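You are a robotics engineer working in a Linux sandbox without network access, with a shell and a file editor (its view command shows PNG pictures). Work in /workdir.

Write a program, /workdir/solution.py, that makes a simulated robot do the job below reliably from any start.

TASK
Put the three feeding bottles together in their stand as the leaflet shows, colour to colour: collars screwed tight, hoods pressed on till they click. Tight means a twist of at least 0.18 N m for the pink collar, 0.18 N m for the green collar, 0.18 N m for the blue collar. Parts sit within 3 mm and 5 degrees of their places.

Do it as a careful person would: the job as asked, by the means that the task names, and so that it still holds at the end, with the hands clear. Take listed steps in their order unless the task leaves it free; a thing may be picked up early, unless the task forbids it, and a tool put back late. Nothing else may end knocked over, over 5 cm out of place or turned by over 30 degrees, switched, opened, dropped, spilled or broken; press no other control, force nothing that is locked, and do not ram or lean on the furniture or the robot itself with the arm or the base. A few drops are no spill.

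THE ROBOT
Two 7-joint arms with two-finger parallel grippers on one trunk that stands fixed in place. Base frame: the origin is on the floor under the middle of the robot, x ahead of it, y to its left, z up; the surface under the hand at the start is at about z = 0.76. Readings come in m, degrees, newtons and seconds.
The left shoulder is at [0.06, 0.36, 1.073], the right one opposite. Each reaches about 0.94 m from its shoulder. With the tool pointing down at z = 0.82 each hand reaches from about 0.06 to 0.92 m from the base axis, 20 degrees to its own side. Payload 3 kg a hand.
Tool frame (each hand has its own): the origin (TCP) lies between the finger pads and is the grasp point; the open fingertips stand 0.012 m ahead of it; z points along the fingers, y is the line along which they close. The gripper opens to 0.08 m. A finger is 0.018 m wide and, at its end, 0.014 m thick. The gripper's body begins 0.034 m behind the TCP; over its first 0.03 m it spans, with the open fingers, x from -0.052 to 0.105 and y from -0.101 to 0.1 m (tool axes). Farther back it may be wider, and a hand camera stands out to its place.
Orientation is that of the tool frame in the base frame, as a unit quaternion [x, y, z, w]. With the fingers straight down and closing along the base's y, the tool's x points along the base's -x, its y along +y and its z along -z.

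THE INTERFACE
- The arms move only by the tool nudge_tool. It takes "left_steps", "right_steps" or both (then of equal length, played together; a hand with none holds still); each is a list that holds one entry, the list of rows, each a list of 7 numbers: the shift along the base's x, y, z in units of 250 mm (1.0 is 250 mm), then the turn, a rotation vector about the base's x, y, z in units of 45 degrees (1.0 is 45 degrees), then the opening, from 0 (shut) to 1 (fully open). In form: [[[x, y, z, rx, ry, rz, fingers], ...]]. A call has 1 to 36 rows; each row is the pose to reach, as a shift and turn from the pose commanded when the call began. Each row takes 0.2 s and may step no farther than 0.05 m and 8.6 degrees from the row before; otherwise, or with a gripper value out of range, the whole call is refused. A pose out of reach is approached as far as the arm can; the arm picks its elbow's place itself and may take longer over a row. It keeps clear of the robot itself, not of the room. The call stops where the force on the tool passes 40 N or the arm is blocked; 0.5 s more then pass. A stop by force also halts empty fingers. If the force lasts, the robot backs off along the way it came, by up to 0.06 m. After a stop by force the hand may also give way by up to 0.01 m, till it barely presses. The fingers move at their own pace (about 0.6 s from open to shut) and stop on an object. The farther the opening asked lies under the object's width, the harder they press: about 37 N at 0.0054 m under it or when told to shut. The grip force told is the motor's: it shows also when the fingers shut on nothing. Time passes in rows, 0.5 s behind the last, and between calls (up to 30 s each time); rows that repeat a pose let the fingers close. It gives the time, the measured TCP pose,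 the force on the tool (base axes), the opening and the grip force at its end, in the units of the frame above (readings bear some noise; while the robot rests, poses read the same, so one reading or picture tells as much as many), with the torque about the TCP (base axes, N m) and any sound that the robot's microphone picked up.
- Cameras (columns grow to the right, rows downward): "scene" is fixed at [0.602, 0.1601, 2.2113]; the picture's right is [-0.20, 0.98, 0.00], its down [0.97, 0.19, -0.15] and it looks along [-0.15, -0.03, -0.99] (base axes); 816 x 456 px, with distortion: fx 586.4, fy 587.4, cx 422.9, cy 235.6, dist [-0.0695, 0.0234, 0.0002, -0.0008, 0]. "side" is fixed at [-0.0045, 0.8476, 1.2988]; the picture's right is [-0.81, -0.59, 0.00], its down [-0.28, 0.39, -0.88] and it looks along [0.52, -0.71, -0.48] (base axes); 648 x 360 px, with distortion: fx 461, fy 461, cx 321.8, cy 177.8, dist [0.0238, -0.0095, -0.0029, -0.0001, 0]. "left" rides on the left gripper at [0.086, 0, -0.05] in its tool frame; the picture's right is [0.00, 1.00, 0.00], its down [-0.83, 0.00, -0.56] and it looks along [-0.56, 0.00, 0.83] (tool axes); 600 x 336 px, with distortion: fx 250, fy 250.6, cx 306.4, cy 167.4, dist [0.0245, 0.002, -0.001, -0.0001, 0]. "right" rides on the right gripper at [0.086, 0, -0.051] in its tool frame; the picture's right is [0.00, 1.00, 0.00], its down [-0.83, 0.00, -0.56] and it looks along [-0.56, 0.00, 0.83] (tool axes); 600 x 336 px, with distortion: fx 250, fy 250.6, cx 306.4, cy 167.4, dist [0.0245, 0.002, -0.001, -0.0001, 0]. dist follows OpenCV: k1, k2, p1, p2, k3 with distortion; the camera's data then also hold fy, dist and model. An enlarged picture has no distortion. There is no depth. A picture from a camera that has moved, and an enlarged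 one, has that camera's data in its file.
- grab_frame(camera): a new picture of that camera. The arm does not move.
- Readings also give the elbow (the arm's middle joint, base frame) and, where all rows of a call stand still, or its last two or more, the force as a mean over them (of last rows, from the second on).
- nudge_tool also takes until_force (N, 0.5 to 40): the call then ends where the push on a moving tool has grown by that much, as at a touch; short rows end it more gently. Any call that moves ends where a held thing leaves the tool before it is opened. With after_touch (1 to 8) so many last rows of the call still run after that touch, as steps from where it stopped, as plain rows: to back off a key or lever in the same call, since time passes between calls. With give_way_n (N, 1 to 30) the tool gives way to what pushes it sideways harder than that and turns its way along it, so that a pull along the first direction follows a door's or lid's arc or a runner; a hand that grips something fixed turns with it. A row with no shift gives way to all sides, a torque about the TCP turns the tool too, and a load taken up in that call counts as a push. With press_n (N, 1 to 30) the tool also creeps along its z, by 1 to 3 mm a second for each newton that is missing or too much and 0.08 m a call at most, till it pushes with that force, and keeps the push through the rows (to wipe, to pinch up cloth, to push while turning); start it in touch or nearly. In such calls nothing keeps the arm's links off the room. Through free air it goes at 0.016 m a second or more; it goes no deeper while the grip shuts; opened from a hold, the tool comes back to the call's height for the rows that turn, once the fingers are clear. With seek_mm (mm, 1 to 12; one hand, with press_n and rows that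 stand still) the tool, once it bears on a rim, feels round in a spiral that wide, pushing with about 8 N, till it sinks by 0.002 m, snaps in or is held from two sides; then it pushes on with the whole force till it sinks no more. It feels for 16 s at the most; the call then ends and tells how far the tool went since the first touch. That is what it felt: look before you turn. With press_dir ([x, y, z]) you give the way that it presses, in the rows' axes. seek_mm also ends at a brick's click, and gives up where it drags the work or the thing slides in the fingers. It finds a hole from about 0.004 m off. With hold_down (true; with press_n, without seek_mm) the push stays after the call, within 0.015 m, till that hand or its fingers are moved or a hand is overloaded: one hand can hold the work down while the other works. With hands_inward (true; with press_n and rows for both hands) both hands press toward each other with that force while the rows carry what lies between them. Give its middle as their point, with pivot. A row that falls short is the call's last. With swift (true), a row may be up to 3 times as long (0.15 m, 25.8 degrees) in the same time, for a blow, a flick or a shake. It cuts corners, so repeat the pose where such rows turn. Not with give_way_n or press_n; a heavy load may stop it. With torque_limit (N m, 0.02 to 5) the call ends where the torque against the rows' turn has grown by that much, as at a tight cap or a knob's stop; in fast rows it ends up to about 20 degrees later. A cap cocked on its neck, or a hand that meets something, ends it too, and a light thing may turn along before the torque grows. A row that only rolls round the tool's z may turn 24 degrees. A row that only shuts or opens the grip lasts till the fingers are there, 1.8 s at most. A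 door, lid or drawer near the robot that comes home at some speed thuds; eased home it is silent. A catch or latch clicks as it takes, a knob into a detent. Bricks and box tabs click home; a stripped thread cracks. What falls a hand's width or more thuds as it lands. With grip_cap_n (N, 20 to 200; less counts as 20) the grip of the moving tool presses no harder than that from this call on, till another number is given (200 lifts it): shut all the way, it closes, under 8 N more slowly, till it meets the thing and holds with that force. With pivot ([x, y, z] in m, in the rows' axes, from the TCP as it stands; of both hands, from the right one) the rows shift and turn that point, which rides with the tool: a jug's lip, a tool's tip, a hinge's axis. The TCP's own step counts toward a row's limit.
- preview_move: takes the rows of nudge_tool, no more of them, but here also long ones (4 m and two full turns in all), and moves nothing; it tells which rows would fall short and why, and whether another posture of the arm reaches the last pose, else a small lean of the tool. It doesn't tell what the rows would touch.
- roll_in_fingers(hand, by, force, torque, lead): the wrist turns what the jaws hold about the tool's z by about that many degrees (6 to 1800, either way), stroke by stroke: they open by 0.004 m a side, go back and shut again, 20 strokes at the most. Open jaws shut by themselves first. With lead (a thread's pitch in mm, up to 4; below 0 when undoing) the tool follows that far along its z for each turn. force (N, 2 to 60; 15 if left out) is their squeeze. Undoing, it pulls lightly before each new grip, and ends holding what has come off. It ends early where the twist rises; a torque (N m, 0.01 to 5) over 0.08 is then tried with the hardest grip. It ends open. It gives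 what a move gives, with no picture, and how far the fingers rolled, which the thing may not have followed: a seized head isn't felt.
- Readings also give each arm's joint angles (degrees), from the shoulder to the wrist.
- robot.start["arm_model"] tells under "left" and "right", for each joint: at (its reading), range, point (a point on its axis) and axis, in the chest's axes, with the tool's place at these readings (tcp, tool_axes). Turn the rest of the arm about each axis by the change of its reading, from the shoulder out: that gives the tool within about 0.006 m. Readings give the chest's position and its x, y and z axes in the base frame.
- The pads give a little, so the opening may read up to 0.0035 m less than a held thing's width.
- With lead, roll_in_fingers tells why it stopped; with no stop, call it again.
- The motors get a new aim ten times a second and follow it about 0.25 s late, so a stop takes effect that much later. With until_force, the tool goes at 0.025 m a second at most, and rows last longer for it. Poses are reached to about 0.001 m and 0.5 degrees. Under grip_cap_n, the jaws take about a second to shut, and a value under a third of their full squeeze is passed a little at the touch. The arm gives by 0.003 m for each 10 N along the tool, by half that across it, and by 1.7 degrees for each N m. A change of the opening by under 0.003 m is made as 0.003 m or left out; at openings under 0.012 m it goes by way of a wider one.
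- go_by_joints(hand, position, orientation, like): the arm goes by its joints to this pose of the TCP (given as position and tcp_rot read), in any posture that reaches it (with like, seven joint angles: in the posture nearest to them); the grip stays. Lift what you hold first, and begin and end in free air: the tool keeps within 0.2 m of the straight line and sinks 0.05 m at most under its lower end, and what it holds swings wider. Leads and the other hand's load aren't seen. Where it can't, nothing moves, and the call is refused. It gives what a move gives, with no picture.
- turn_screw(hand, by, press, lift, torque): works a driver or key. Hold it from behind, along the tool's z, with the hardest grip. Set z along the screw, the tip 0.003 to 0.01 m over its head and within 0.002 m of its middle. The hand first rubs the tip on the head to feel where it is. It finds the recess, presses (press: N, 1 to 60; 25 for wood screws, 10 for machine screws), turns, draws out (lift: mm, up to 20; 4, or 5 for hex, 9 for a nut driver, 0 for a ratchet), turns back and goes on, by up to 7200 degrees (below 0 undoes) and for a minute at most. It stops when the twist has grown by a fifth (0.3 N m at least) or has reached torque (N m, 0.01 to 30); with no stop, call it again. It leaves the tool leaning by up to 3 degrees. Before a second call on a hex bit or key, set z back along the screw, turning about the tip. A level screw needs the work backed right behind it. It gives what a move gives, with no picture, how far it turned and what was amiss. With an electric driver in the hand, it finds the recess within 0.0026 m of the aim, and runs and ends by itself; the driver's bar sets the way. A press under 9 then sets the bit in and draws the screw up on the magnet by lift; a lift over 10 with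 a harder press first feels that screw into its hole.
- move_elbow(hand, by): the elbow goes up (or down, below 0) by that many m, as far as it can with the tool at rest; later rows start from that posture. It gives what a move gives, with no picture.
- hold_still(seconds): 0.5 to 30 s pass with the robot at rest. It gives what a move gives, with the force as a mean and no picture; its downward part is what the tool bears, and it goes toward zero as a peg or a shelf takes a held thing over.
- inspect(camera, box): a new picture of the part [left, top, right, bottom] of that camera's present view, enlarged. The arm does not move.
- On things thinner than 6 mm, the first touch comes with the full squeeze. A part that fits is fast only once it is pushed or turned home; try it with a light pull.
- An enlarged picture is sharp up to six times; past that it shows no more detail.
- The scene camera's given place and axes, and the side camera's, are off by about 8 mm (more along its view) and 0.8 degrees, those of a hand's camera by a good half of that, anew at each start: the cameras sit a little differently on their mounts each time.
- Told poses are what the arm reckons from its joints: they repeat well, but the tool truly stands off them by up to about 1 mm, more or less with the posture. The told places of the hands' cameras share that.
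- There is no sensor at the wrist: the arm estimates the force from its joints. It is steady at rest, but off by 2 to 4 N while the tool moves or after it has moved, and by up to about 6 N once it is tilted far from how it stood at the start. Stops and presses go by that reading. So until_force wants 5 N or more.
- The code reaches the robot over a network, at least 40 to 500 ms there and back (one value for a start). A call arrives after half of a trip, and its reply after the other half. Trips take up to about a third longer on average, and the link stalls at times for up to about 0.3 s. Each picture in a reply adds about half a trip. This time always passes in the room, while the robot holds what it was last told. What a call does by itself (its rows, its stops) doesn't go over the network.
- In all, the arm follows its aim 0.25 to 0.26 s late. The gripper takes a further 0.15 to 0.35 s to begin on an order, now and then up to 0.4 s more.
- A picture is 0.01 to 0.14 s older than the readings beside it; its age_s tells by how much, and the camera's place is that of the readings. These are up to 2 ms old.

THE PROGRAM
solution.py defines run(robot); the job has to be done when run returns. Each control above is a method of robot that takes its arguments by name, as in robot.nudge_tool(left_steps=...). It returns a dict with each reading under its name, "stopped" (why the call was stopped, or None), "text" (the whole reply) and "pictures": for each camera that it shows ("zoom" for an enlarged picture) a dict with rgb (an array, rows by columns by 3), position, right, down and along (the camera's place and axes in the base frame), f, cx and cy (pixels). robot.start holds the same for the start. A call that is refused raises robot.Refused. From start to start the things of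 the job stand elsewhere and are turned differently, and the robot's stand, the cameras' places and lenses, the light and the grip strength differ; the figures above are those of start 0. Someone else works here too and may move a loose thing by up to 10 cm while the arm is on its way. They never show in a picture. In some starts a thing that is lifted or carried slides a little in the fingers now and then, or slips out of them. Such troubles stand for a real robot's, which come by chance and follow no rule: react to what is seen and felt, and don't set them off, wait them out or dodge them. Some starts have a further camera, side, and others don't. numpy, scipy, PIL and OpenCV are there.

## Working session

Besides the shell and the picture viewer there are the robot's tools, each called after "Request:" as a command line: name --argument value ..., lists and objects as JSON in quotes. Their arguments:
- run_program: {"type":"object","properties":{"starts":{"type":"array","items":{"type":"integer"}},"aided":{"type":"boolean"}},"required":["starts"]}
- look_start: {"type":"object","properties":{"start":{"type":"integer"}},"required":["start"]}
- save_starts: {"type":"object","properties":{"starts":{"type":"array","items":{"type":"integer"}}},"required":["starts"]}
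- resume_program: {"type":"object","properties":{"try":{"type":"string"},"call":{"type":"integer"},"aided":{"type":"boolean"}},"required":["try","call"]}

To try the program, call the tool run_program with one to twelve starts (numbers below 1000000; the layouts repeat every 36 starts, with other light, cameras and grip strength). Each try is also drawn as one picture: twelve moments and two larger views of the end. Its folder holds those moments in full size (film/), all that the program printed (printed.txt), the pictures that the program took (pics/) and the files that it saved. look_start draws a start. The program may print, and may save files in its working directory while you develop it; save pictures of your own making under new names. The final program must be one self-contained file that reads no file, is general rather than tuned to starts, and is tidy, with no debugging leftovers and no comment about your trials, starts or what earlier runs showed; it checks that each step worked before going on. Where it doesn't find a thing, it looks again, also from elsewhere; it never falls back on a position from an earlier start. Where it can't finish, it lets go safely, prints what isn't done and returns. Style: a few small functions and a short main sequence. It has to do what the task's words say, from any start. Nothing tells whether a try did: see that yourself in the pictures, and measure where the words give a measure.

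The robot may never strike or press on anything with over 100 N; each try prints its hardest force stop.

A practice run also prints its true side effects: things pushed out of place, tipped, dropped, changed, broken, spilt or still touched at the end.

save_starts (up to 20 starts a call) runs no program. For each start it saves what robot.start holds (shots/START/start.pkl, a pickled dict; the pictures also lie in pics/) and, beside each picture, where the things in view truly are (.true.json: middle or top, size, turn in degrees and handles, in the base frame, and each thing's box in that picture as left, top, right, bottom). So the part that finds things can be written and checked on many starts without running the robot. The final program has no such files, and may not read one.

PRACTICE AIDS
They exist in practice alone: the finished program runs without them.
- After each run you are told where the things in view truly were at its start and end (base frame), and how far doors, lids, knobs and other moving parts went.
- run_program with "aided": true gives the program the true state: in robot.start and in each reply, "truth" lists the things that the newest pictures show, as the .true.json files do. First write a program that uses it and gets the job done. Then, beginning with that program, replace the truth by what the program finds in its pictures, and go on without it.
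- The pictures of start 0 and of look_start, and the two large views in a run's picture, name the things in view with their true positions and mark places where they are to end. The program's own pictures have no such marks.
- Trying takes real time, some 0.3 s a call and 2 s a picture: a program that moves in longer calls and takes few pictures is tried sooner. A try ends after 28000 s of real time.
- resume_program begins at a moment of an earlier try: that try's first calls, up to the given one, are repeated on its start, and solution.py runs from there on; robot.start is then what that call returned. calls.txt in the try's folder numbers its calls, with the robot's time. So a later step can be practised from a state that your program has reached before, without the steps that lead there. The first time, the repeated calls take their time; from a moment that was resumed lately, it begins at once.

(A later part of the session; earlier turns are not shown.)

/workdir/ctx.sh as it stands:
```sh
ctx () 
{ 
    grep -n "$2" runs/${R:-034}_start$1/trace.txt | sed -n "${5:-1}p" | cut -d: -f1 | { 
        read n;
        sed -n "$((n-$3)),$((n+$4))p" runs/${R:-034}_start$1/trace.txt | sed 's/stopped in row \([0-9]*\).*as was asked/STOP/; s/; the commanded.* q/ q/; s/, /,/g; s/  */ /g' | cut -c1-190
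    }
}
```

View /workdir/runs/043_start120/film.png

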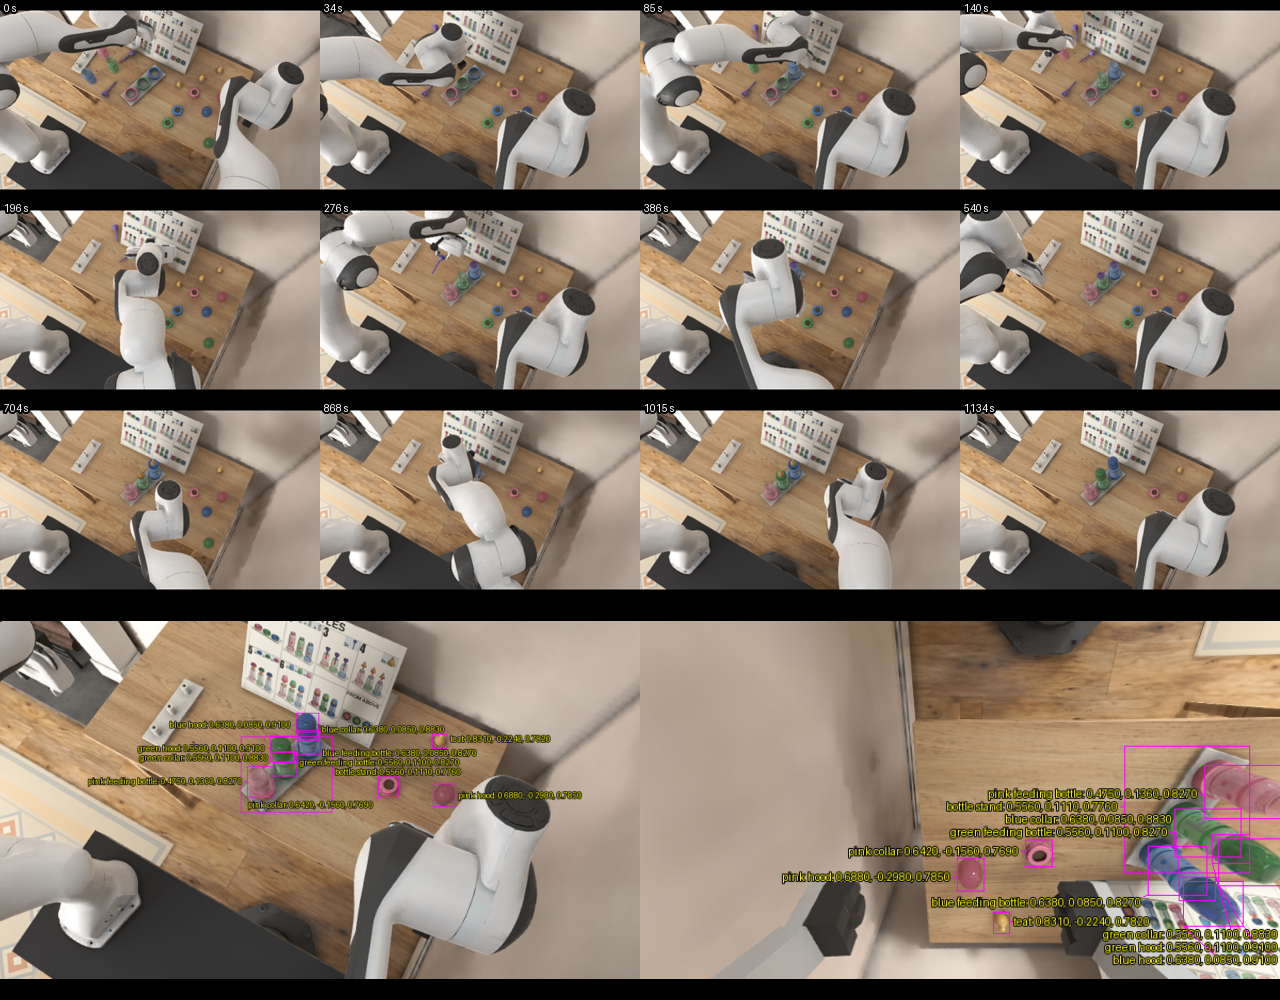

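View /workdir/runs/043_start125/film.png

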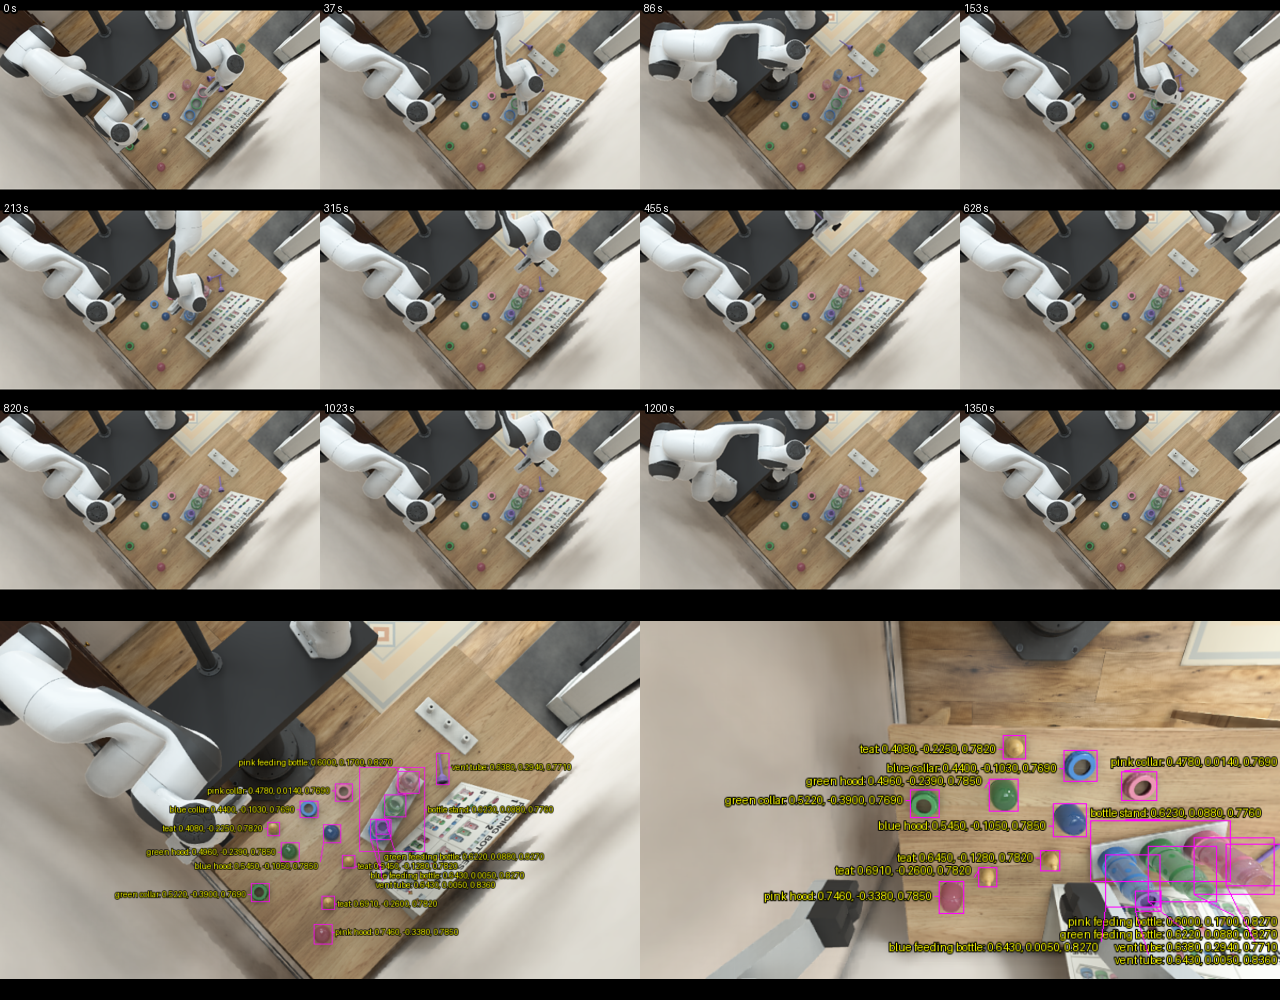

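```bash
cd /workdir && . ./ctx.sh; R=043 ctx 125 "has swung" 34 75 | cut -c1-200 | grep -v "revised\|seen_top"
```

```text
 151 251.7 fit check_load tube moved [12.4,-1.6,-23.1] turned 25.7 match 0.58 [0.0444,-0.0016,0.0188]
 151 251.7 fit check_load tube moved [5.2,-1.3,-17.0] turned 14.8 match 0.65 [0.0452,-0.0013,0.0157]
 151 251.7 fit check_load tube moved [0.8,-1.0,-9.1] turned 3.6 match 0.68 [0.0461,-0.001,0.0126]
 151 251.7 fit check_load tube moved [0.2,-0.6,-1.4] turned 7.0 match 0.67 [0.0479,-0.0006,0.0083]
 151 251.7 fit check_load tube moved [1.8,-0.6,9.6] turned 20.9 match 0.66 [0.0486,-0.0006,0.0071]
 151 251.7 fit check_load tube moved [-2.4,-2.5,-0.5] turned 6.8 match 0.50 [0.0404,-0.0025,-0.0145]
 151 251.7 fit check_load tube moved [-1.6,-1.8,-4.7] turned 4.5 match 0.74 [0.0345,-0.0018,-0.0287]
 151 251.7 fit check_load tube moved [0.4,-1.7,-4.0] turned 7.5 match 0.69 [0.0272,-0.0017,-0.036]
 151 251.7 == lay_down left
 152 258.1 l rise [0.5638,0.2646,0.8527] F [1.6,0.6,-1.1] Tz -0.02 w 0.0372 q [12,17,-2,133,16,34,-118]
 153 259.8 l carry [0.5575,0.2505,0.853] F [1.8,0.9,-0.5] Tz 0.13 w 0.0372 q [13,16,-2,134,16,33,-116]
 154 261.4 l rise [0.5574,0.2513,0.9283] F [0.4,0.4,-1.3] Tz 0.03 w 0.0372 q [13,7,-3,133,13,43,-112]
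 155 264.7 l carry [0.4661,0.0665,0.9279] F [1.1,1.2,-1.1] Tz 0.13 w 0.0364 q [25,4,9,137,14,38,-90]
 156 266.0 l go [0.4658,0.0665,0.8487] F [0.7,0.8,1.1] Tz 0.07 w 0.0364 q [38,14,-2,140,21,22,-73]
 157 266.0 look 42 left confirm
 157 266.0 fit check_load tube moved [-2.4,-0.5,0.4] turned 0.0 match 0.71 [0.0442,-0.0005,0.0032]
 157 266.0 fit check_load tube moved [20.3,-1.8,-16.2] turned 28.1 match 0.45 [0.0412,-0.0018,0.0256]
 157 266.0 fit check_load tube moved [12.9,-1.5,-14.8] turned 20.1 match 0.60 [0.0439,-0.0015,0.0202]
 157 266.0 fit check_load tube moved [5.6,-1.2,-8.5] turned 9.5 match 0.62 [0.0446,-0.0012,0.0172]
 157 266.0 fit check_load tube moved [2.0,-0.6,-5.7] turned 3.9 match 0.66 [0.0463,-0.0006,0.0091]
 157 266.0 fit check_load tube moved [-0.0,-0.5,3.8] turned 7.7 match 0.64 [0.0466,-0.0005,0.0066]
 157 266.0 fit check_load tube moved [-0.2,-0.5,15.9] turned 20.9 match 0.68 [0.0456,-0.0005,0.0066]
 157 266.0 fit check_load tube moved [-10.4,-0.3,4.3] turned 0.0 match 0.72 [0.0313,-0.0003,-0.0165]
 157 266.0 fit check_load tube moved [-0.6,-1.7,-3.0] turned 1.7 match 0.82 [0.0344,-0.0017,-0.034]
 157 266.0 fit check_load tube moved [2.4,-1.7,-1.2] turned 6.3 match 0.82 [0.0281,-0.0017,-0.0402]
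 157 266.0 fit check_load tube moved [16.4,-2.2,-18.3] turned 21.8 match 0.39 [0.0384,-0.0022,0.0304]
 157 266.0 fit check_load tube moved [11.8,-1.5,-21.6] turned 20.0 match 0.57 [0.0438,-0.0015,0.0202]
 157 266.0 fit check_load tube moved [4.3,-1.3,-14.7] turned 8.3 match 0.63 [0.0444,-0.0013,0.018]
 157 266.0 fit check_load tube moved [0.4,-0.7,-10.7] turned 1.8 match 0.64 [0.0458,-0.0007,0.011]
 157 266.0 fit check_load tube moved [-1.2,-0.6,-2.1] turned 8.7 match 0.65 [0.0465,-0.0006,0.0076]
 157 266.0 fit check_load tube moved [0.2,-0.5,8.7] turned 22.5 match 0.65 [0.047,-0.0005,0.0063]
 157 266.0 fit check_load tube moved [-20.5,-0.8,22.8] turned 14.3 match 0.40 [0.0224,-0.0008,0.0089]
 157 266.0 fit check_load tube moved [0.8,-1.7,-6.7] turned 6.3 match 0.85 [0.0368,-0.0017,-0.0308]
 157 266.0 fit check_load tube moved [2.3,-1.7,-7.4] turned 7.8 match 0.83 [0.0291,-0.0017,-0.0394]
 157 266.0 !! the tube has swung in the fingers
 157 266.0 == recover
 158 267.4 l back_off [0.466,0.0666,0.8891] F [-0.7,0.2,0.0] Tz 0.1 w 0.0364 q [39,8,-4,140,17,27,-70]
 159 269.2 l rise [0.4663,0.066,0.9893] F [0.2,1.2,-0.2] Tz 0.04 w 0.0364 q [38,-4,-4,137,11,42,-64]
 159 269.2 == lay_down left
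 160 277.2 l go [0.4328,0.1445,0.8459] F [1.6,-0.3,-0.9] Tz 0.31 w 0.0364 q [29,16,3,133,-7,56,-188]
 161 277.2 look 43 left confirm
 161 277.2 !! something on the table has moved
 162 278.5 l back_off [0.4331,0.1448,0.8852] F [1.5,0.2,-2.1] Tz 0.12 w 0.0364 q [29,11,3,132,-7,62,-188]
 163 280.3 l rise [0.4329,0.1448,0.9863] F [1.5,-0.1,-2.3] Tz 0.18 w 0.0364 q [28,0,4,128,-6,76,-190]
 163 280.3 == lay_down left
 164 285.9 l go [0.449,0.2592,0.8462] F [0.3,-0.1,-1.1] Tz 0.04 w 0.0364 q [10,9,-1,144,28,46,-150]
 165 285.9 look 44 left confirm
 165 285.9 !! something on the table has moved
 166 287.2 l back_off [0.4489,0.259,0.8855] F [0.6,1.1,-0.8] Tz 0.17 w 0.0364 q [10,3,-2,145,26,51,-146]
 167 289.0 l rise [0.4487,0.2598,0.9854] F [0.8,1.0,-0.4] Tz 0.08 w 0.0364 q [9,-9,-2,142,21,66,-140]
 167 289.0 == lay_down left
 167 289.0 REFUSED it found no way there; nothing moved [0.5107611070651056,0.5607611070651056,0.8457598938134891] [14.0,20.0,-24.0,146.0,53.0,-8.0,-16.0]
 167 289.0 l go [0.4487,0.2598,0.9854] F [0.8,1.0,-0.4] Tz 0.08 w 0.0364 q [9,-9,-2,142,21,66,-140]
 168 299.6 l go [0.5387,0.3661,0.8904] F [1.0,2.0,0.3] Tz 0.04 w 0.0364 q [11,6,-13,144,37,28,-78]
 169 303.2 l go [0.5115,0.5599,0.8455] F [0.2,0.7,-1.0] Tz 0.06 w 0.0364 q [14,20,-25,146,53,-8,-16]
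 170 303.2 look 45 left confirm
 170 303.2 !! something on the table has moved
 171 305.3 l back_off [0.5106,0.5608,0.886] F [0.4,0.1,-2.4] Tz 0.0 w 0.0364 q [42,18,-54,149,48,0,-10]
 172 307.1 l rise [0.5113,0.5612,0.9851] F [0.4,1.2,-2.0] Tz 0.01 w 0.0364 q [87,27,-103,149,42,20,-5]
 173 308.8 l park [0.484,0.504,0.8911] F [0.8,0.5,0.7] Tz 0.01 w 0.0362 q [57,10,-75,146,29,36,-8]
 174 310.3 l park [0.4743,0.4582,0.9362] F [0.9,1.7,-0.2] Tz -0.04 w 0.0362 q [30,-3,-50,142,20,54,-14]
 175 312.6 l park [0.3696,0.5004,1.1699] F [1.6,-0.3,-2.3] Tz 0.06 w 0.0362 q [-22,-34,0,135,-4,88,-22]
 176 314.7 l go [0.5202,0.1999,1.1702] F [-0.1,0.9,-1.3] Tz 0.11 w 0.0362 q [17,-7,1,110,3,86,17]
 177 314.7 look 46 left overview
 178 317.7 l go [0.3706,0.4998,1.1695] F [0.7,0.6,-0.9] Tz 0.23 w 0.0362 q [-22,-34,0,135,-4,88,-21]
 179 317.7 look 47 left overview
 180 319.5 r go [0.5195,-0.1995,1.1702] F [-0.8,0.0,-1.4] Tz -0.11 w 0.08 q [18,-7,0,111,3,86,17]
 181 319.5 look 48 right overview
 182 322.0 r go [0.3606,-0.0206,1.1702] F [0.1,-0.2,-1.8] Tz 0.01 w 0.08 q [44,-15,2,119,8,83,44]
 183 322.0 look 49 right overview
 184 324.7 r go [0.3801,-0.3094,1.1697] F [-0.2,-0.7,-1.6] Tz 0.04 w 0.08 q [8,-36,0,136,2,90,8]
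 185 324.7 look 50 right overview
 185 324.7 == lay_down left
 186 341.6 l go [0.7042,0.4839,0.8459] F [1.0,0.2,-0.3] Tz 0.23 w 0.0362 q [-11,50,2,73,-6,81,-187]
 187 341.6 look 51 left confirm
 187 341.6 !! something on the table has moved
 187 341.6 == recover
 188 342.8 l back_off [0.7043,0.484,0.886] F [0.8,0.3,-2.3] Tz 0.16 w 0.0362 q [-12,47,3,73,-6,85,-187]
 189 344.6 l rise [0.7043,0.4829,0.9853] F [1.5,-0.2,-1.1] Tz 0.23 w 0.0362 q [-12,42,4,67,-6,96,-188]
 189 344.6 == lay_down left
 190 352.5 l go [0.4803,0.1601,1.1997] F [1.4,-0.3,-1.3] Tz 0.14 w 0.0362 q [20,-13,10,114,-11,86,-56]
 191 356.2 l go [0.6442,-0.2165,0.8454] F [0.7,1.2,-1.4] Tz -0.03 w 0.0362 q [47,59,0,64,-28,42,65]
 192 356.2 look 52 left confirm
 192 356.2 !! something on the table has moved
 193 357.6 l back_off [0.645,-0.2163,0.8859] F [-0.1,1.1,-0.1] Tz -0.05 w 0.0362 q [47,55,1,66,-27,44,64]
```

```bash
cd /workdir && cat src/i_plan.py src/m_main.py
```

```text
@dataclass(frozen=True)
class Handling:
    """How a kind of part is gripped and where it belongs (m and N)."""
    tips: float  # the lowest height on the part to which the fingers may reach
    opening: float  # of the jaws before and after the grip
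    width: float  # that the jaws read when they hold it
    squeeze: float
    seat: float  # height of its foot over the table when it is in place
    clear: float  # how far over that it is free of what it goes into
    enough: float  # how far over that it may stop and still have gone in
    drop: float = 0.0  # how far over its place it is let go


HANDLING = {"bottle": Handling(0.1, 0.062, 0.039, 30, 0.01, 0.022, 0.012),
            "tube": Handling(0.0885, 0.054, 0.0375, 20, 0.025, 0.1, 0.025, 0.013),
            "teat": Handling(0.01, 0.046, 0.021, 20, 0.122, 0.005, 0.003),
            "collar": Handling(0.0045, 0.066, 0.051, 200, 0.1135, 0.053, 0.0095),
            "hood": Handling(0.013, 0.07, 0.0525, 200, 0.125, 0.041, 0.0055)}
LEANS = (0, 15, -15, 30, -30, 40, -40, 50, -50, 60, -60, 70, -70, 80, -80, 90, -90)
YAWS = range(0, 360, 15)
INVERTED = 135
SEAT = TABLE + HANDLING["collar"].seat
PITCH = 0.003
GRIP = 0.0255
TWIST_STROKE = 30
TIGHT = 0.35


def slant_cost(frames):
    """Cost of leaning the hand, forward or (far more) sideways."""
    return 2 * np.arccos(np.clip(-frames[:, 2, 2], -1, 1)) ** 2 + 15 * frames[:, 2, 1] ** 2


def grips(arm, room, part, leans, steep=0.7, shy=0.0):
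    """For each lean of the hand against the part's axis, the best pose that grips the part; by its foot if it is upside down.

    steep is how nearly down the fingers must point, and shy how much less deep than usual they reach.
    """
    how, aims, way_up = HANDLING[part.kind], np.array(list(itertools.product(YAWS, leans))), 1
    if part.lean() > INVERTED:
        how, way_up = replace(how, tips=0.0148, opening=0.068), -1
    frames = part.frame * [1, way_up, way_up] @ np.array([pointing(*aim) for aim in aims])
    aims, frames = aims[-frames[:, 2, 2] > steep], frames[-frames[:, 2, 2] > steep]
    if not len(aims):
        return {}
    heights = how.tips + way_up * (shy + 0.008 * np.cos(np.radians(aims[:, 1:])) + 0.009 * np.abs(np.sin(np.radians(aims[:, 1:]))))
    places = part.at(heights) - 0.004 * frames[:, :, 2]
    fingertips = places[:, 2] + (frames[:, 2] @ np.vstack(hand_shape(how.opening)[:2]).T).min(1)
    places[:, 2] += np.clip(TABLE + 0.0045 - fingertips, 0, 0.004)
    poses = ranked(arm, room, places, frames, how.opening, slant_cost(frames), max(0.06, how.clear + 0.03))
    return {aims[pose.number, 1]: pose for pose in poses[::-1]}


def shuts_freely(room, pose):
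    """Whether nothing of the room lies between the jaws."""
    return all(room.hand_gap([pose.place], [pose.frame], opening)[0] > 0.003 for opening in (0.008, pose.opening / 2))


def rough_grips(arm, room, part):
    """Poses that grip a lying part anywhere along it; jaws that stand askew turn it as they shut."""
    poses, surface, top = [], skin(part.pieces()), 0.6 * np.vstack(SHAPES[part.kind])[:, 2].max()
    for skew in (0, 15, 30, 45, 54, 62):
        heights = np.arange(top, 0.015 / np.cos(np.radians(skew)), -0.006)
        if not len(heights) or any(pose.cost < 0.5 + skew / 15 for pose in poses):
            break
        aims = np.array(list(itertools.product({skew, -skew, 180 + skew, 180 - skew}, range(-45, 46, 9), heights, (0.005, 0.009))))
        frames = np.array([pointing(azimuth(part.frame[:, 2]) + yaw, tilt) for yaw, tilt in aims[:, :2]])
        places = part.at(aims[:, 2:3]) - aims[:, 3:] * frames[:, :, 2]
        costs = slant_cost(frames) + skew / 15 + 30 * (top - aims[:, 2]) + 400 * (aims[:, 3] - 0.005)
        x, y, z = np.moveaxis((surface - places[:, None]) @ frames, 2, 0)
        openings = 0.014 + 0.004 * np.ceil(500 * np.abs(y * (np.abs(x) < 0.012)).max(1))
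        openings[((z < -0.031) & (-0.055 < x) & (x < 0.108)).any(1)] = np.inf
        for opening in set(openings[openings < 0.08]):
            these = openings == opening
            reached = ranked(arm, room, places[these], frames[these], opening, costs[these], 0.06)
            poses += itertools.islice(filter(partial(shuts_freely, room), reached), 1)
    return poses


def destination(bench, part, colour):
    """The part as it is to stand on a stack."""
    return replace(part, place=np.append(bench.stacks[colour][-1].middle()[:2], TABLE + HANDLING[part.kind].seat), frame=np.eye(3))


def any_ways(bench, part, room):
    """Ways (cost, arm, grip) to take a part at all, such that it can be set upright if it should be; the best first."""
    ways = [(pose.cost, arm, pose) for arm in bench.arms for pose in grips(arm, room, part, LEANS).values()]
    if not ways and part.kind != "tube" and not 30 < part.lean() < INVERTED:
        ways = [(pose.cost + 2, arm, pose) for arm in bench.arms for pose in grips(arm, room, part, LEANS, shy=0.007).values()]
    if 60 < part.lean() < INVERTED:
        ways += [(pose.cost, arm, pose) for arm in bench.arms for pose in rough_grips(arm, room, part)]
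    if 30 < part.lean() < INVERTED and part.kind != "tube":
        ways = [(cost + resting_slant(part.within(pose.place, pose.frame), pose.opening)[0] / 2, arm, pose) for cost, arm, pose in ways]
    return sorted(ways, key=lambda way: way[0])


def direct_ways(bench, part, colour):
    """Ways (cost, arm, grip) to take a part such that the same hand can put it on a stack, the best first."""
    goal, ways = destination(bench, part, colour), []
    goal.place = goal.place + HANDLING[part.kind].drop * UP
    here, there = bench.room(part), bench.room(part, *bench.stacks[colour])
    for arm in bench.arms if part.kind == "tube" or part.lean() < 30 else ():
        picks = grips(arm, here, part, LEANS)
        seats = grips(arm, there, goal, list(picks), 0.3) if picks else {}
        ways += [(picks[lean].cost + seat.cost, arm, picks[lean]) for lean, seat in seats.items()]
    return sorted(ways, key=lambda way: way[0])


def foreseen(bench, kind):
    """The bench as it will be when the parts of a kind are put on."""
    later = copy.copy(bench)
    later.loose = [part for part in bench.loose if KINDS.index(part.kind) >= KINDS.index(kind)]
    later.stacks = {colour: stack + [seated(k, stack) for k in KINDS[len(stack) - 1:KINDS.index(kind) + 1]] for colour, stack in bench.stacks.items()}
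    return later


def standing_poses(bench, arm, colour):
    """Poses in which the arm's load stands in its place on a stack, the best first."""
    how, level = HANDLING[arm.load.kind], pointing(0)
    frames = np.array([turn(np.radians(yaw) * UP) @ aligning(level @ arm.load.frame[:, 2], UP) @ level for yaw in YAWS])
    places = destination(bench, arm.load, colour).place + how.drop * UP - frames @ arm.load.place
    return ranked(arm, bench.room(*bench.stacks[colour]), places, frames, how.opening, slant_cost(frames), how.clear + 0.03)


def open_spots(bench, radius, keep_off):
    """Places on the table with room round them and so far from the stand's middle, those within easy reach of both arms first."""
    free = np.uint8(bench.open_table() & (np.linalg.norm(GRID - bench.rings()[1].place[:2], axis=2) > keep_off))
    free = cv2.erode(free * ~bench.doubted, np.ones((11, 11))) * (sum(footprint(thing, free.shape, CORNER) for thing in bench.things()) == 0)
    room = cv2.distanceTransform(np.uint8(free), cv2.DIST_L2, 5) * CELL
    scores = (room > radius + 0.008) * (1 + np.minimum(room, radius + 0.04) - 0.15 * np.linalg.norm(GRID - [0.42, 0.1], axis=2))
    while scores.max() > 0:
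        row, column = np.unravel_index(scores.argmax(), scores.shape)
        yield GRID[row, column]
        cv2.circle(scores, (int(column), int(row)), 12, 0, -1)


def settled(part):
    """The part as it will come to rest on the table."""
    lean = min(RESTS[part.kind], key=lambda rest: abs(rest - part.lean()))
    rest, = resting(part.kind, part.colour, [lean], [azimuth(part.frame[:, 2])])
    return replace(rest, place=rest.place + part.middle() * LEVEL)


def resting_slant(load, opening, most=70):
    """Cost, lean and height of the hand as it best sets a load down: upright if that can be, else lying."""
    options, rests, play = [], RESTS[load.kind], 7 if load.kind == "bottle" else 20
    for tilt in range(-most, most + 1):
        part, hand = load.placed(np.zeros(3), pointing(0, tilt)), np.vstack(hand_shape(opening)) @ pointing(0, tilt)[2]
        low = part.bottom() - 0.001
        drop = max(0, 0.006 + low - hand.min())
        misfit = min(((part.lean() - rest) / play) ** 2 + (rest - rests[0]) / 9 for rest in rests)
        options.append((misfit + 200 * drop + abs(tilt) / 400, tilt, TABLE + drop - low))
    return min(options)


def resting_poses(bench, arm, most):
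    """Ways (cost, pose) to lay the arm's load down, with the hand leant so far at most, where it will be easy to take."""
    load, opening, options = arm.load, min(0.08, arm.width() + 0.018), []
    _, tilt, z = resting_slant(load, opening, most)
    frames, rest = np.array([pointing(yaw, tilt) for yaw in range(0, 360, 45)]), settled(load.placed(np.zeros(3), pointing(0, tilt)))
    radius, lies = np.linalg.norm((np.vstack(rest.pieces()) - rest.middle())[:, :2], axis=1).max(), rest.lean() > 30
    later, colour = foreseen(bench, load.kind), load.colour if load.colour in COLOURS else bench.rings()[1].colour
    for spot in itertools.islice(open_spots(bench, radius, 0.13 if load.kind == "hood" else 0), 10):
        poses = ranked(arm, bench.room(), np.c_[spot - (frames @ load.middle())[:, :2], np.full(8, z)], frames, opening, rise=0.06)
        for pose in poses[:6 if lies else 1]:
            ways = direct_ways(later, settled(load.placed(pose.place, pose.frame)), colour)
            options.append((0.3 * pose.cost + (ways[0][0] if ways else 20), pose))
        if options and min(cost for cost, _ in options) < (3.3 if lies else 0.9):
            break
    return options


def meeting(bench, giver):
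    """Poses (giver, taker) in which a load that is held by its foot lies level between the hands, their jaws crosswise."""
    taker, how, room, load = bench.other(giver), HANDLING[giver.load.kind], bench.room(), giver.load
    aims = np.array(list(itertools.product((0.36, 0.48), (-0.04, 0.1), (0.9, 0.98, 1.06), (-30, 0, 30), range(0, 360, 45))))
    axes = np.array([turn(np.radians(yaw) * UP) @ aligning(UP, heading(90 * giver.inward)) @ turn(np.radians(roll) * UP) for yaw, roll in aims[:, 3:]])
    frames, ways = axes @ load.frame.T, []
    gives = {pose.number: pose for pose in ranked(giver, room, aims[:, :3] - frames @ load.place, frames, 0.08, 8 * (aims[:, 2] - 0.9))}
    for yaw in (90, 270):
        for take in ranked(taker, room, aims[:, :3] + (how.tips + 0.012) * axes[:, :, 2], axes @ pointing(yaw), 0.08):
            ways += [(gives[take.number].cost + take.cost, gives[take.number], take)] if take.number in gives else []
    for _, give, take in sorted(ways, key=lambda way: way[0]):
        if all(np.linalg.norm(shifted(arm, pose, -0.08 * pose.frame[:, 2]).place - pose.place) > 0.07 for arm, pose in ((giver, give), (taker, take))):
            return give, take


def screw_stroke(bench, colour):
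    """The arm, first pose and angle of the best stroke for turning a collar."""
    room, collar, options = bench.room(*bench.stacks[colour]), bench.stacks[colour][-1], []
    for arm in bench.arms:
        for pose in ranked(arm, room, [collar.at(GRIP)] * len(YAWS), list(map(pointing, YAWS)), HANDLING["collar"].opening, rise=0.08)[:1]:
            postures = np.tile(pose.posture, (20, 1))
            postures[:, 6] = (arm.chain.low[6] + arm.chain.high[6]) / 2 + arm.inward * np.radians(np.arange(-142.5, 150, 15))
            frames, margins = arm.chain.forward(postures)[3], room.margin(arm, postures, pose.opening)
            for first, count in itertools.product(range(16), (4, 6, 8, 11)):
                if first + count < 20 and margins[first:first + count + 1].min() > 0.003:
                    cost = pose.cost - count / 4 - 100 * min(0.012, margins[first:first + count + 1].min()) + abs(first + count / 2 - 9.5) / 20
                    options.append((cost, arm, replace(pose, frame=pointing(azimuth(-frames[first, :, 0])), posture=postures[first]), 15 * count))
    if not options:
        raise Trouble(f"no hand can turn the {collar}")
    return min(options, key=lambda option: option[0])[1:]


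def side_holds(bench, room, helper, colour):
    """Poses in which a hand, slanting in clear of the neighbours, holds a bottle by its body."""
    middle, bottle = bench.rings()[1], bench.stacks[colour][1]
    row, end = middle.frame[:, 0], (bench.stacks[colour][0].place - middle.place) @ middle.frame[:, 0] / 0.086
    yaws = azimuth(row) + np.array(YAWS)
    aims = [(yaw, tilt) for yaw in yaws for tilt in (50, 55) if abs(heading(yaw) @ row) < 0.1 or end * heading(yaw) @ row < -0.1]
    places = [bottle.at(0.0665 + 0.0016 * (tilt - 50)) - 0.012 * heading(yaw) for yaw, tilt in aims]
    frames = [pointing(*aim) for aim in aims]
    return [pose for swivel in (0, -0.5, -0.8, -1.1) for pose in ranked(helper, room, places, frames, 0.072, rise=0.12, swivel=swivel)]


def tightening_way(bench, colour, *without):
    """The best way (cost, helper, hold, arm, grip) for one hand to hold a bottle while the other twists its collar."""
    room, ways = bench.room(*without, *(part for stack in bench.stacks.values() for part in stack[1:])), []
    places, frames = [bench.stacks[colour][-1].at(GRIP)] * len(YAWS), [bench.rings()[1].frame @ pointing(yaw) for yaw in YAWS]
    for helper, arm in itertools.permutations(bench.arms):
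        holds = side_holds(bench, room, helper, colour)
        for grip in ranked(arm, room, places, frames, HANDLING["collar"].opening, rise=0.1):
            if not arm.chain.low[6] + 0.1 < grip.posture[6] + arm.inward * np.radians(TWIST_STROKE) < arm.chain.high[6] - 0.1:
                continue
            low, high = balls(arm, np.array([grip.posture, drawn_back(arm, grip).posture]))[:, None]
            for hold in holds:
                facing = np.degrees(np.angle(complex(*grip.frame[:2, 0]) / complex(*hold.frame[:2, 2]))) - TWIST_STROKE / 2
                if abs(facing) < 31:
                    others = balls(helper, hold.posture[None])
                    gap = min(apart(low[:, :6], others)[0], apart(low, others[:, :6])[0], apart(high, others)[0] + 0.01)
                    ways += [(hold.cost + grip.cost + abs(facing) / 50 + 0.02 / gap, helper, hold, arm, grip)] if gap > 0.003 else []
    room, ways = bench.room(*without), sorted(ways, key=lambda way: way[0])
    while ways:
        _, helper, hold, arm, grip = ways[0]
        moves = (helper, hold, helper.keep_off), (arm, grip, balls(helper, hold.posture[None]))
        if all(route(hand, room, others, hand.home, drawn_back(hand, pose))[1] <= 0 for hand, pose, others in moves):
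            return ways[0]
        ways = [way for way in ways if way[2] is not hold]
    return (np.inf,)
STEPS = {"place in its ring": partial(add, "bottle"), "vent tube": partial(add, "tube"), "teat": partial(add, "teat"),
         "collar": partial(add, "collar"), "screwed-down collar": run_down, "tight collar": tighten, "hood": partial(add, "hood")}


def recover(bench):
    """Frees the hands, takes them out of the work and looks at the table anew."""
    for arm in bench.arms * 3:
        if arm.load:
            with contextlib.suppress(Trouble):
                back_off(bench.other(arm))
                back_off(arm)
                lay_down(bench, arm)
    withdraw(bench)
    bench.survey()
    empty_hands(bench)


def next_job(bench):
    """Stage and colour of the earliest step that is left and has not failed too often."""
    jobs = zip(map(bench.stage, COLOURS), COLOURS)
    return min((job for job in jobs if job[0] < len(STEPS) and bench.troubles[job] < 6 and job[1] not in bench.gone), default=None)


def work(bench):
    """Does the leaflet's steps in their order, each for all three bottles, going by what is seen to be done."""
    if not bench.busy and bench.troubles[None] < 4:
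        make_room(bench)
    while job := next_job(bench):
        bench.turn_to(job)
        list(STEPS.values())[job[0]](bench, job[1])


def put_aside(bench):
    """Lowers whatever is still held till it touches, and lets it go."""
    for arm in bench.arms:
        if arm.load:
            arm.touch(shifted(arm, arm.stance(), (TABLE - arm.held().bottom()) * UP).place)
            let_go(arm, 0.08)


def run(robot):
    bench = Bench(robot)
    for _ in range(30):
        try:
            recover(bench)
            if leaning := [colour for colour in bench.leaning if bench.troubles[colour] < 3]:
                bench.troubles[leaning[0]] += 1
                straighten(bench, leaning[0])
            elif next_job(bench):
                work(bench)
            else:
                break
        except (Trouble, robot.Refused, ValueError) as trouble:
            print(f"Trouble: {trouble}.")
            bench.troubles[bench.busy] += 1
            bench.turn_to(bench.busy)
    for step in (withdraw, empty_hands, put_aside, withdraw):
        with contextlib.suppress(Trouble, robot.Refused, ValueError):
            step(bench)
    for colour in COLOURS:
        if colour in bench.gone or colour in bench.leaning:
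            print(f"Not done: the {colour} bottle does not stand upright in its ring.")
        for name in list(STEPS)[bench.stage(colour):][:1]:
            print(f"Not done: the {colour} bottle lacks its {name} and all that comes after.")
```

```bash
cd /workdir && . ./ctx.sh; R=043 ctx 125 "has swung" 90 0 | cut -c1-170 | grep -v "revised\|seen_top" | head -50; cat t20.py | head -40
```

```text
 133 222.1 l go [0.6454,0.0053,1.0359] F [1.0,0.1,-0.3] Tz 0.15 w 0.0368 q [17,41,2,69,42,95,-121]
 134 222.1 look 36 left confirm
 135 222.1 look 37 left line_up
 135 222.1 fit check_load tube moved [-0.6,-0.6,0.7] turned 0.0 match 0.76 [0.0373,-0.0006,0.0364]
 135 222.1 fit check_load tube moved [21.8,-1.5,-0.4] turned 15.8 match 0.44 [0.0098,-0.0015,0.0502]
 135 222.1 fit check_load tube moved [19.8,-1.1,-7.9] turned 8.8 match 0.47 [0.0214,-0.0011,0.0441]
 135 222.1 fit check_load tube moved [14.9,-0.8,-11.2] turned 0.4 match 0.52 [0.0299,-0.0008,0.0386]
 135 222.1 fit check_load tube moved [9.4,-0.7,-7.7] turned 16.4 match 0.75 [0.0368,-0.0007,0.0366]
 135 222.1 fit check_load tube moved [-1.0,-0.7,0.8] turned 1.2 match 0.74 [0.0369,-0.0007,0.0365]
 135 222.1 fit check_load tube moved [-9.0,-0.7,11.9] turned 14.2 match 0.75 [0.0369,-0.0007,0.0366]
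 135 222.1 fit check_load tube moved [-12.7,-0.7,23.8] turned 24.0 match 0.72 [0.038,-0.0007,0.0358]
 135 222.1 fit check_load tube moved [-13.7,-0.8,32.4] turned 23.8 match 0.56 [0.0384,-0.0008,0.0309]
 135 222.1 fit check_load tube moved [-12.5,-0.9,42.7] turned 31.2 match 0.55 [0.0373,-0.0009,0.0277]
 135 222.1 fit check_load tube moved [17.2,-1.5,-5.3] turned 16.5 match 0.48 [0.0106,-0.0015,0.0499]
 135 222.1 fit check_load tube moved [17.0,-1.0,-13.8] turned 10.5 match 0.48 [0.0239,-0.001,0.0427]
 135 222.1 fit check_load tube moved [8.9,-0.9,-15.3] turned 0.9 match 0.52 [0.0293,-0.0009,0.0391]
 135 222.1 fit check_load tube moved [4.2,-0.7,-12.3] turned 15.8 match 0.76 [0.037,-0.0007,0.0365]
 135 222.1 fit check_load tube moved [-6.2,-0.7,-3.7] turned 0.7 match 0.75 [0.037,-0.0007,0.0365]
 135 222.1 fit check_load tube moved [-14.4,-0.7,7.5] turned 14.0 match 0.75 [0.0368,-0.0007,0.0366]
 135 222.1 fit check_load tube moved [-18.3,-0.7,19.5] turned 24.1 match 0.71 [0.0377,-0.0007,0.036]
 135 222.1 fit check_load tube moved [-19.3,-0.7,28.9] turned 25.6 match 0.57 [0.0381,-0.0007,0.0318]
 135 222.1 fit check_load tube moved [-17.6,-0.8,38.8] turned 32.5 match 0.53 [0.0376,-0.0008,0.0282]
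 136 223.6 l line_up [0.6449,0.0057,0.9963] F [1.1,1.7,1.1] Tz 0.24 w 0.0368 q [17,43,3,72,42,92,-124]
 136 223.6 == lower left
 137 228.4 l touch [0.6449,0.006,0.9011] F [1.2,1.2,0.5] Tz 0.12 w 0.0368 q [17,50,4,73,42,85,-130]
 138 229.8 l jaws [0.6449,0.0059,0.9011] F [1.3,1.2,0.6] Tz 0.11 w 0.0536 q [17,50,4,73,42,85,-130]
 139 231.3 l rise [0.6447,0.006,0.9813] F [1.1,0.7,-0.9] Tz 0.13 w 0.0536 q [17,44,2,72,42,91,-126]
 139 231.3 == verify left blue
 140 233.5 l go [0.643,0.0036,0.9667] F [0.5,0.7,-0.6] Tz 0.06 w 0.0536 q [30,29,2,93,-1,58,-118]
 141 233.5 look 38 left verify
 141 233.5 fit verify flange moved [-1.3,1.6,-0.0] turned 0.0 match 1.00 [0.6416,0.0049,0.8855]
 141 233.5 == add tube green
 141 233.5 == pick left tube cost 0.1 open 0.054
 142 241.2 l go [0.5632,0.2629,0.984] F [1.4,1.1,0.3] Tz 0.17 w 0.0536 q [15,2,-6,130,11,51,-111]
 143 241.2 look 39 left confirm
 144 242.3 l jaws [0.563,0.2629,0.9839] F [1.6,1.2,0.4] Tz 0.15 w 0.0536 q [15,2,-6,130,11,51,-111]
 145 244.7 l pick [0.5632,0.2628,0.8394] F [-0.2,0.6,-0.8] Tz 0.15 w 0.0536 q [13,18,-3,133,18,32,-118]
 146 244.7 look 40 left pick
 146 244.7 fit pick tube moved [1.5,1.4,0.7] turned 0.8 match 1.00 [0.5822,0.306,0.7738]
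 146 244.7 fit pick tube moved [-0.0,-0.0,0.0] turned 0.0 match 1.00 [0.5821,0.306,0.7738]
 147 245.8 l pick [0.5645,0.2639,0.8246] F [0.0,-0.1,-0.4] Tz 0.04 w 0.0536 q [13,21,-3,132,19,30,-119]
 148 248.3 l pick [0.5637,0.2642,0.7837] F [1.0,-0.1,0.2] Tz 0.1 w 0.0536 q [11,26,-1,131,20,26,-121]
 149 250.5 l jaws [0.5637,0.2642,0.7837] F [0.9,-0.1,0.2] Tz 0.1 w 0.0372 q [11,26,-1,131,20,26,-121]
 150 251.7 l rise [0.564,0.2641,0.8139] F [0.1,1.0,0.1] Tz 0.17 w 0.0372 q [12,22,-2,132,19,29,-120]
 151 251.7 look 41 left pick
 151 251.7 fit check_load tube moved [-0.2,-0.5,1.4] turned 0.0 match 0.67 [0.0464,-0.0005,0.0042]
 151 251.7 fit check_load tube moved [21.2,-2.2,-14.7] turned 29.4 match 0.41 [0.0421,-0.0022,0.027]
 151 251.7 fit check_load tube moved [13.8,-1.5,-17.3] turned 27.3 match 0.59 [0.0448,-0.0015,0.0176]
 151 251.7 fit check_load tube moved [6.3,-1.2,-10.4] turned 15.2 match 0.64 [0.0453,-0.0012,0.0154]
 151 251.7 fit check_load tube moved [2.4,-0.8,-4.1] turned 5.7 match 0.70 [0.0467,-0.0008,0.0107]
# looks with the bench's things overlaid: t20.py cols RUN:idx ...
from t16 import *
def show(run,i,W=600,H=400):
    v,=views_of(run,[i]); b=bench_at(run,i); e=v.e
    k=min(W/v.im.shape[1],H/v.im.shape[0]); im=cv2.resize(v.im,None,fx=k,fy=k,interpolation=cv2.INTER_CUBIC)
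    T=[(t,(255,0,0)) for t in b.things()]+[(Thing(**e['state']['loads'][e['side']=='right']).placed(*e['pose']),(0,255,0))]*bool(e['load']) if e['load'] else [(t,(255,0,0)) for t in b.things()]
    for t,col in T:
        for u in (v.project(v.outline(t)[0])+.5)*k-.5:
            if 0<=u[0]<im.shape[1]-1 and 0<=u[1]<im.shape[0]-1: im[int(round(u[1])),int(round(u[0]))]=col
    out=np.zeros((H,W,3),np.uint8); out[:im.shape[0],:im.shape[1]]=im[:H,:W]
    cv2.putText(out,f'{run[-3:]}:{i} {e["who"]} c{e["call"]}',(5,15),0,.55,(255,255,255),2)
    return out
def runname(a,base=os.environ.get('R','029')): return f'{base}_start'+a if 'start' not in a else a
if __name__=='__main__':
    sheet([show(runname(a.split(':')[0]),int(a.split(':')[1])) for a in sys.argv[2:]],int(sys.argv[1]))
```

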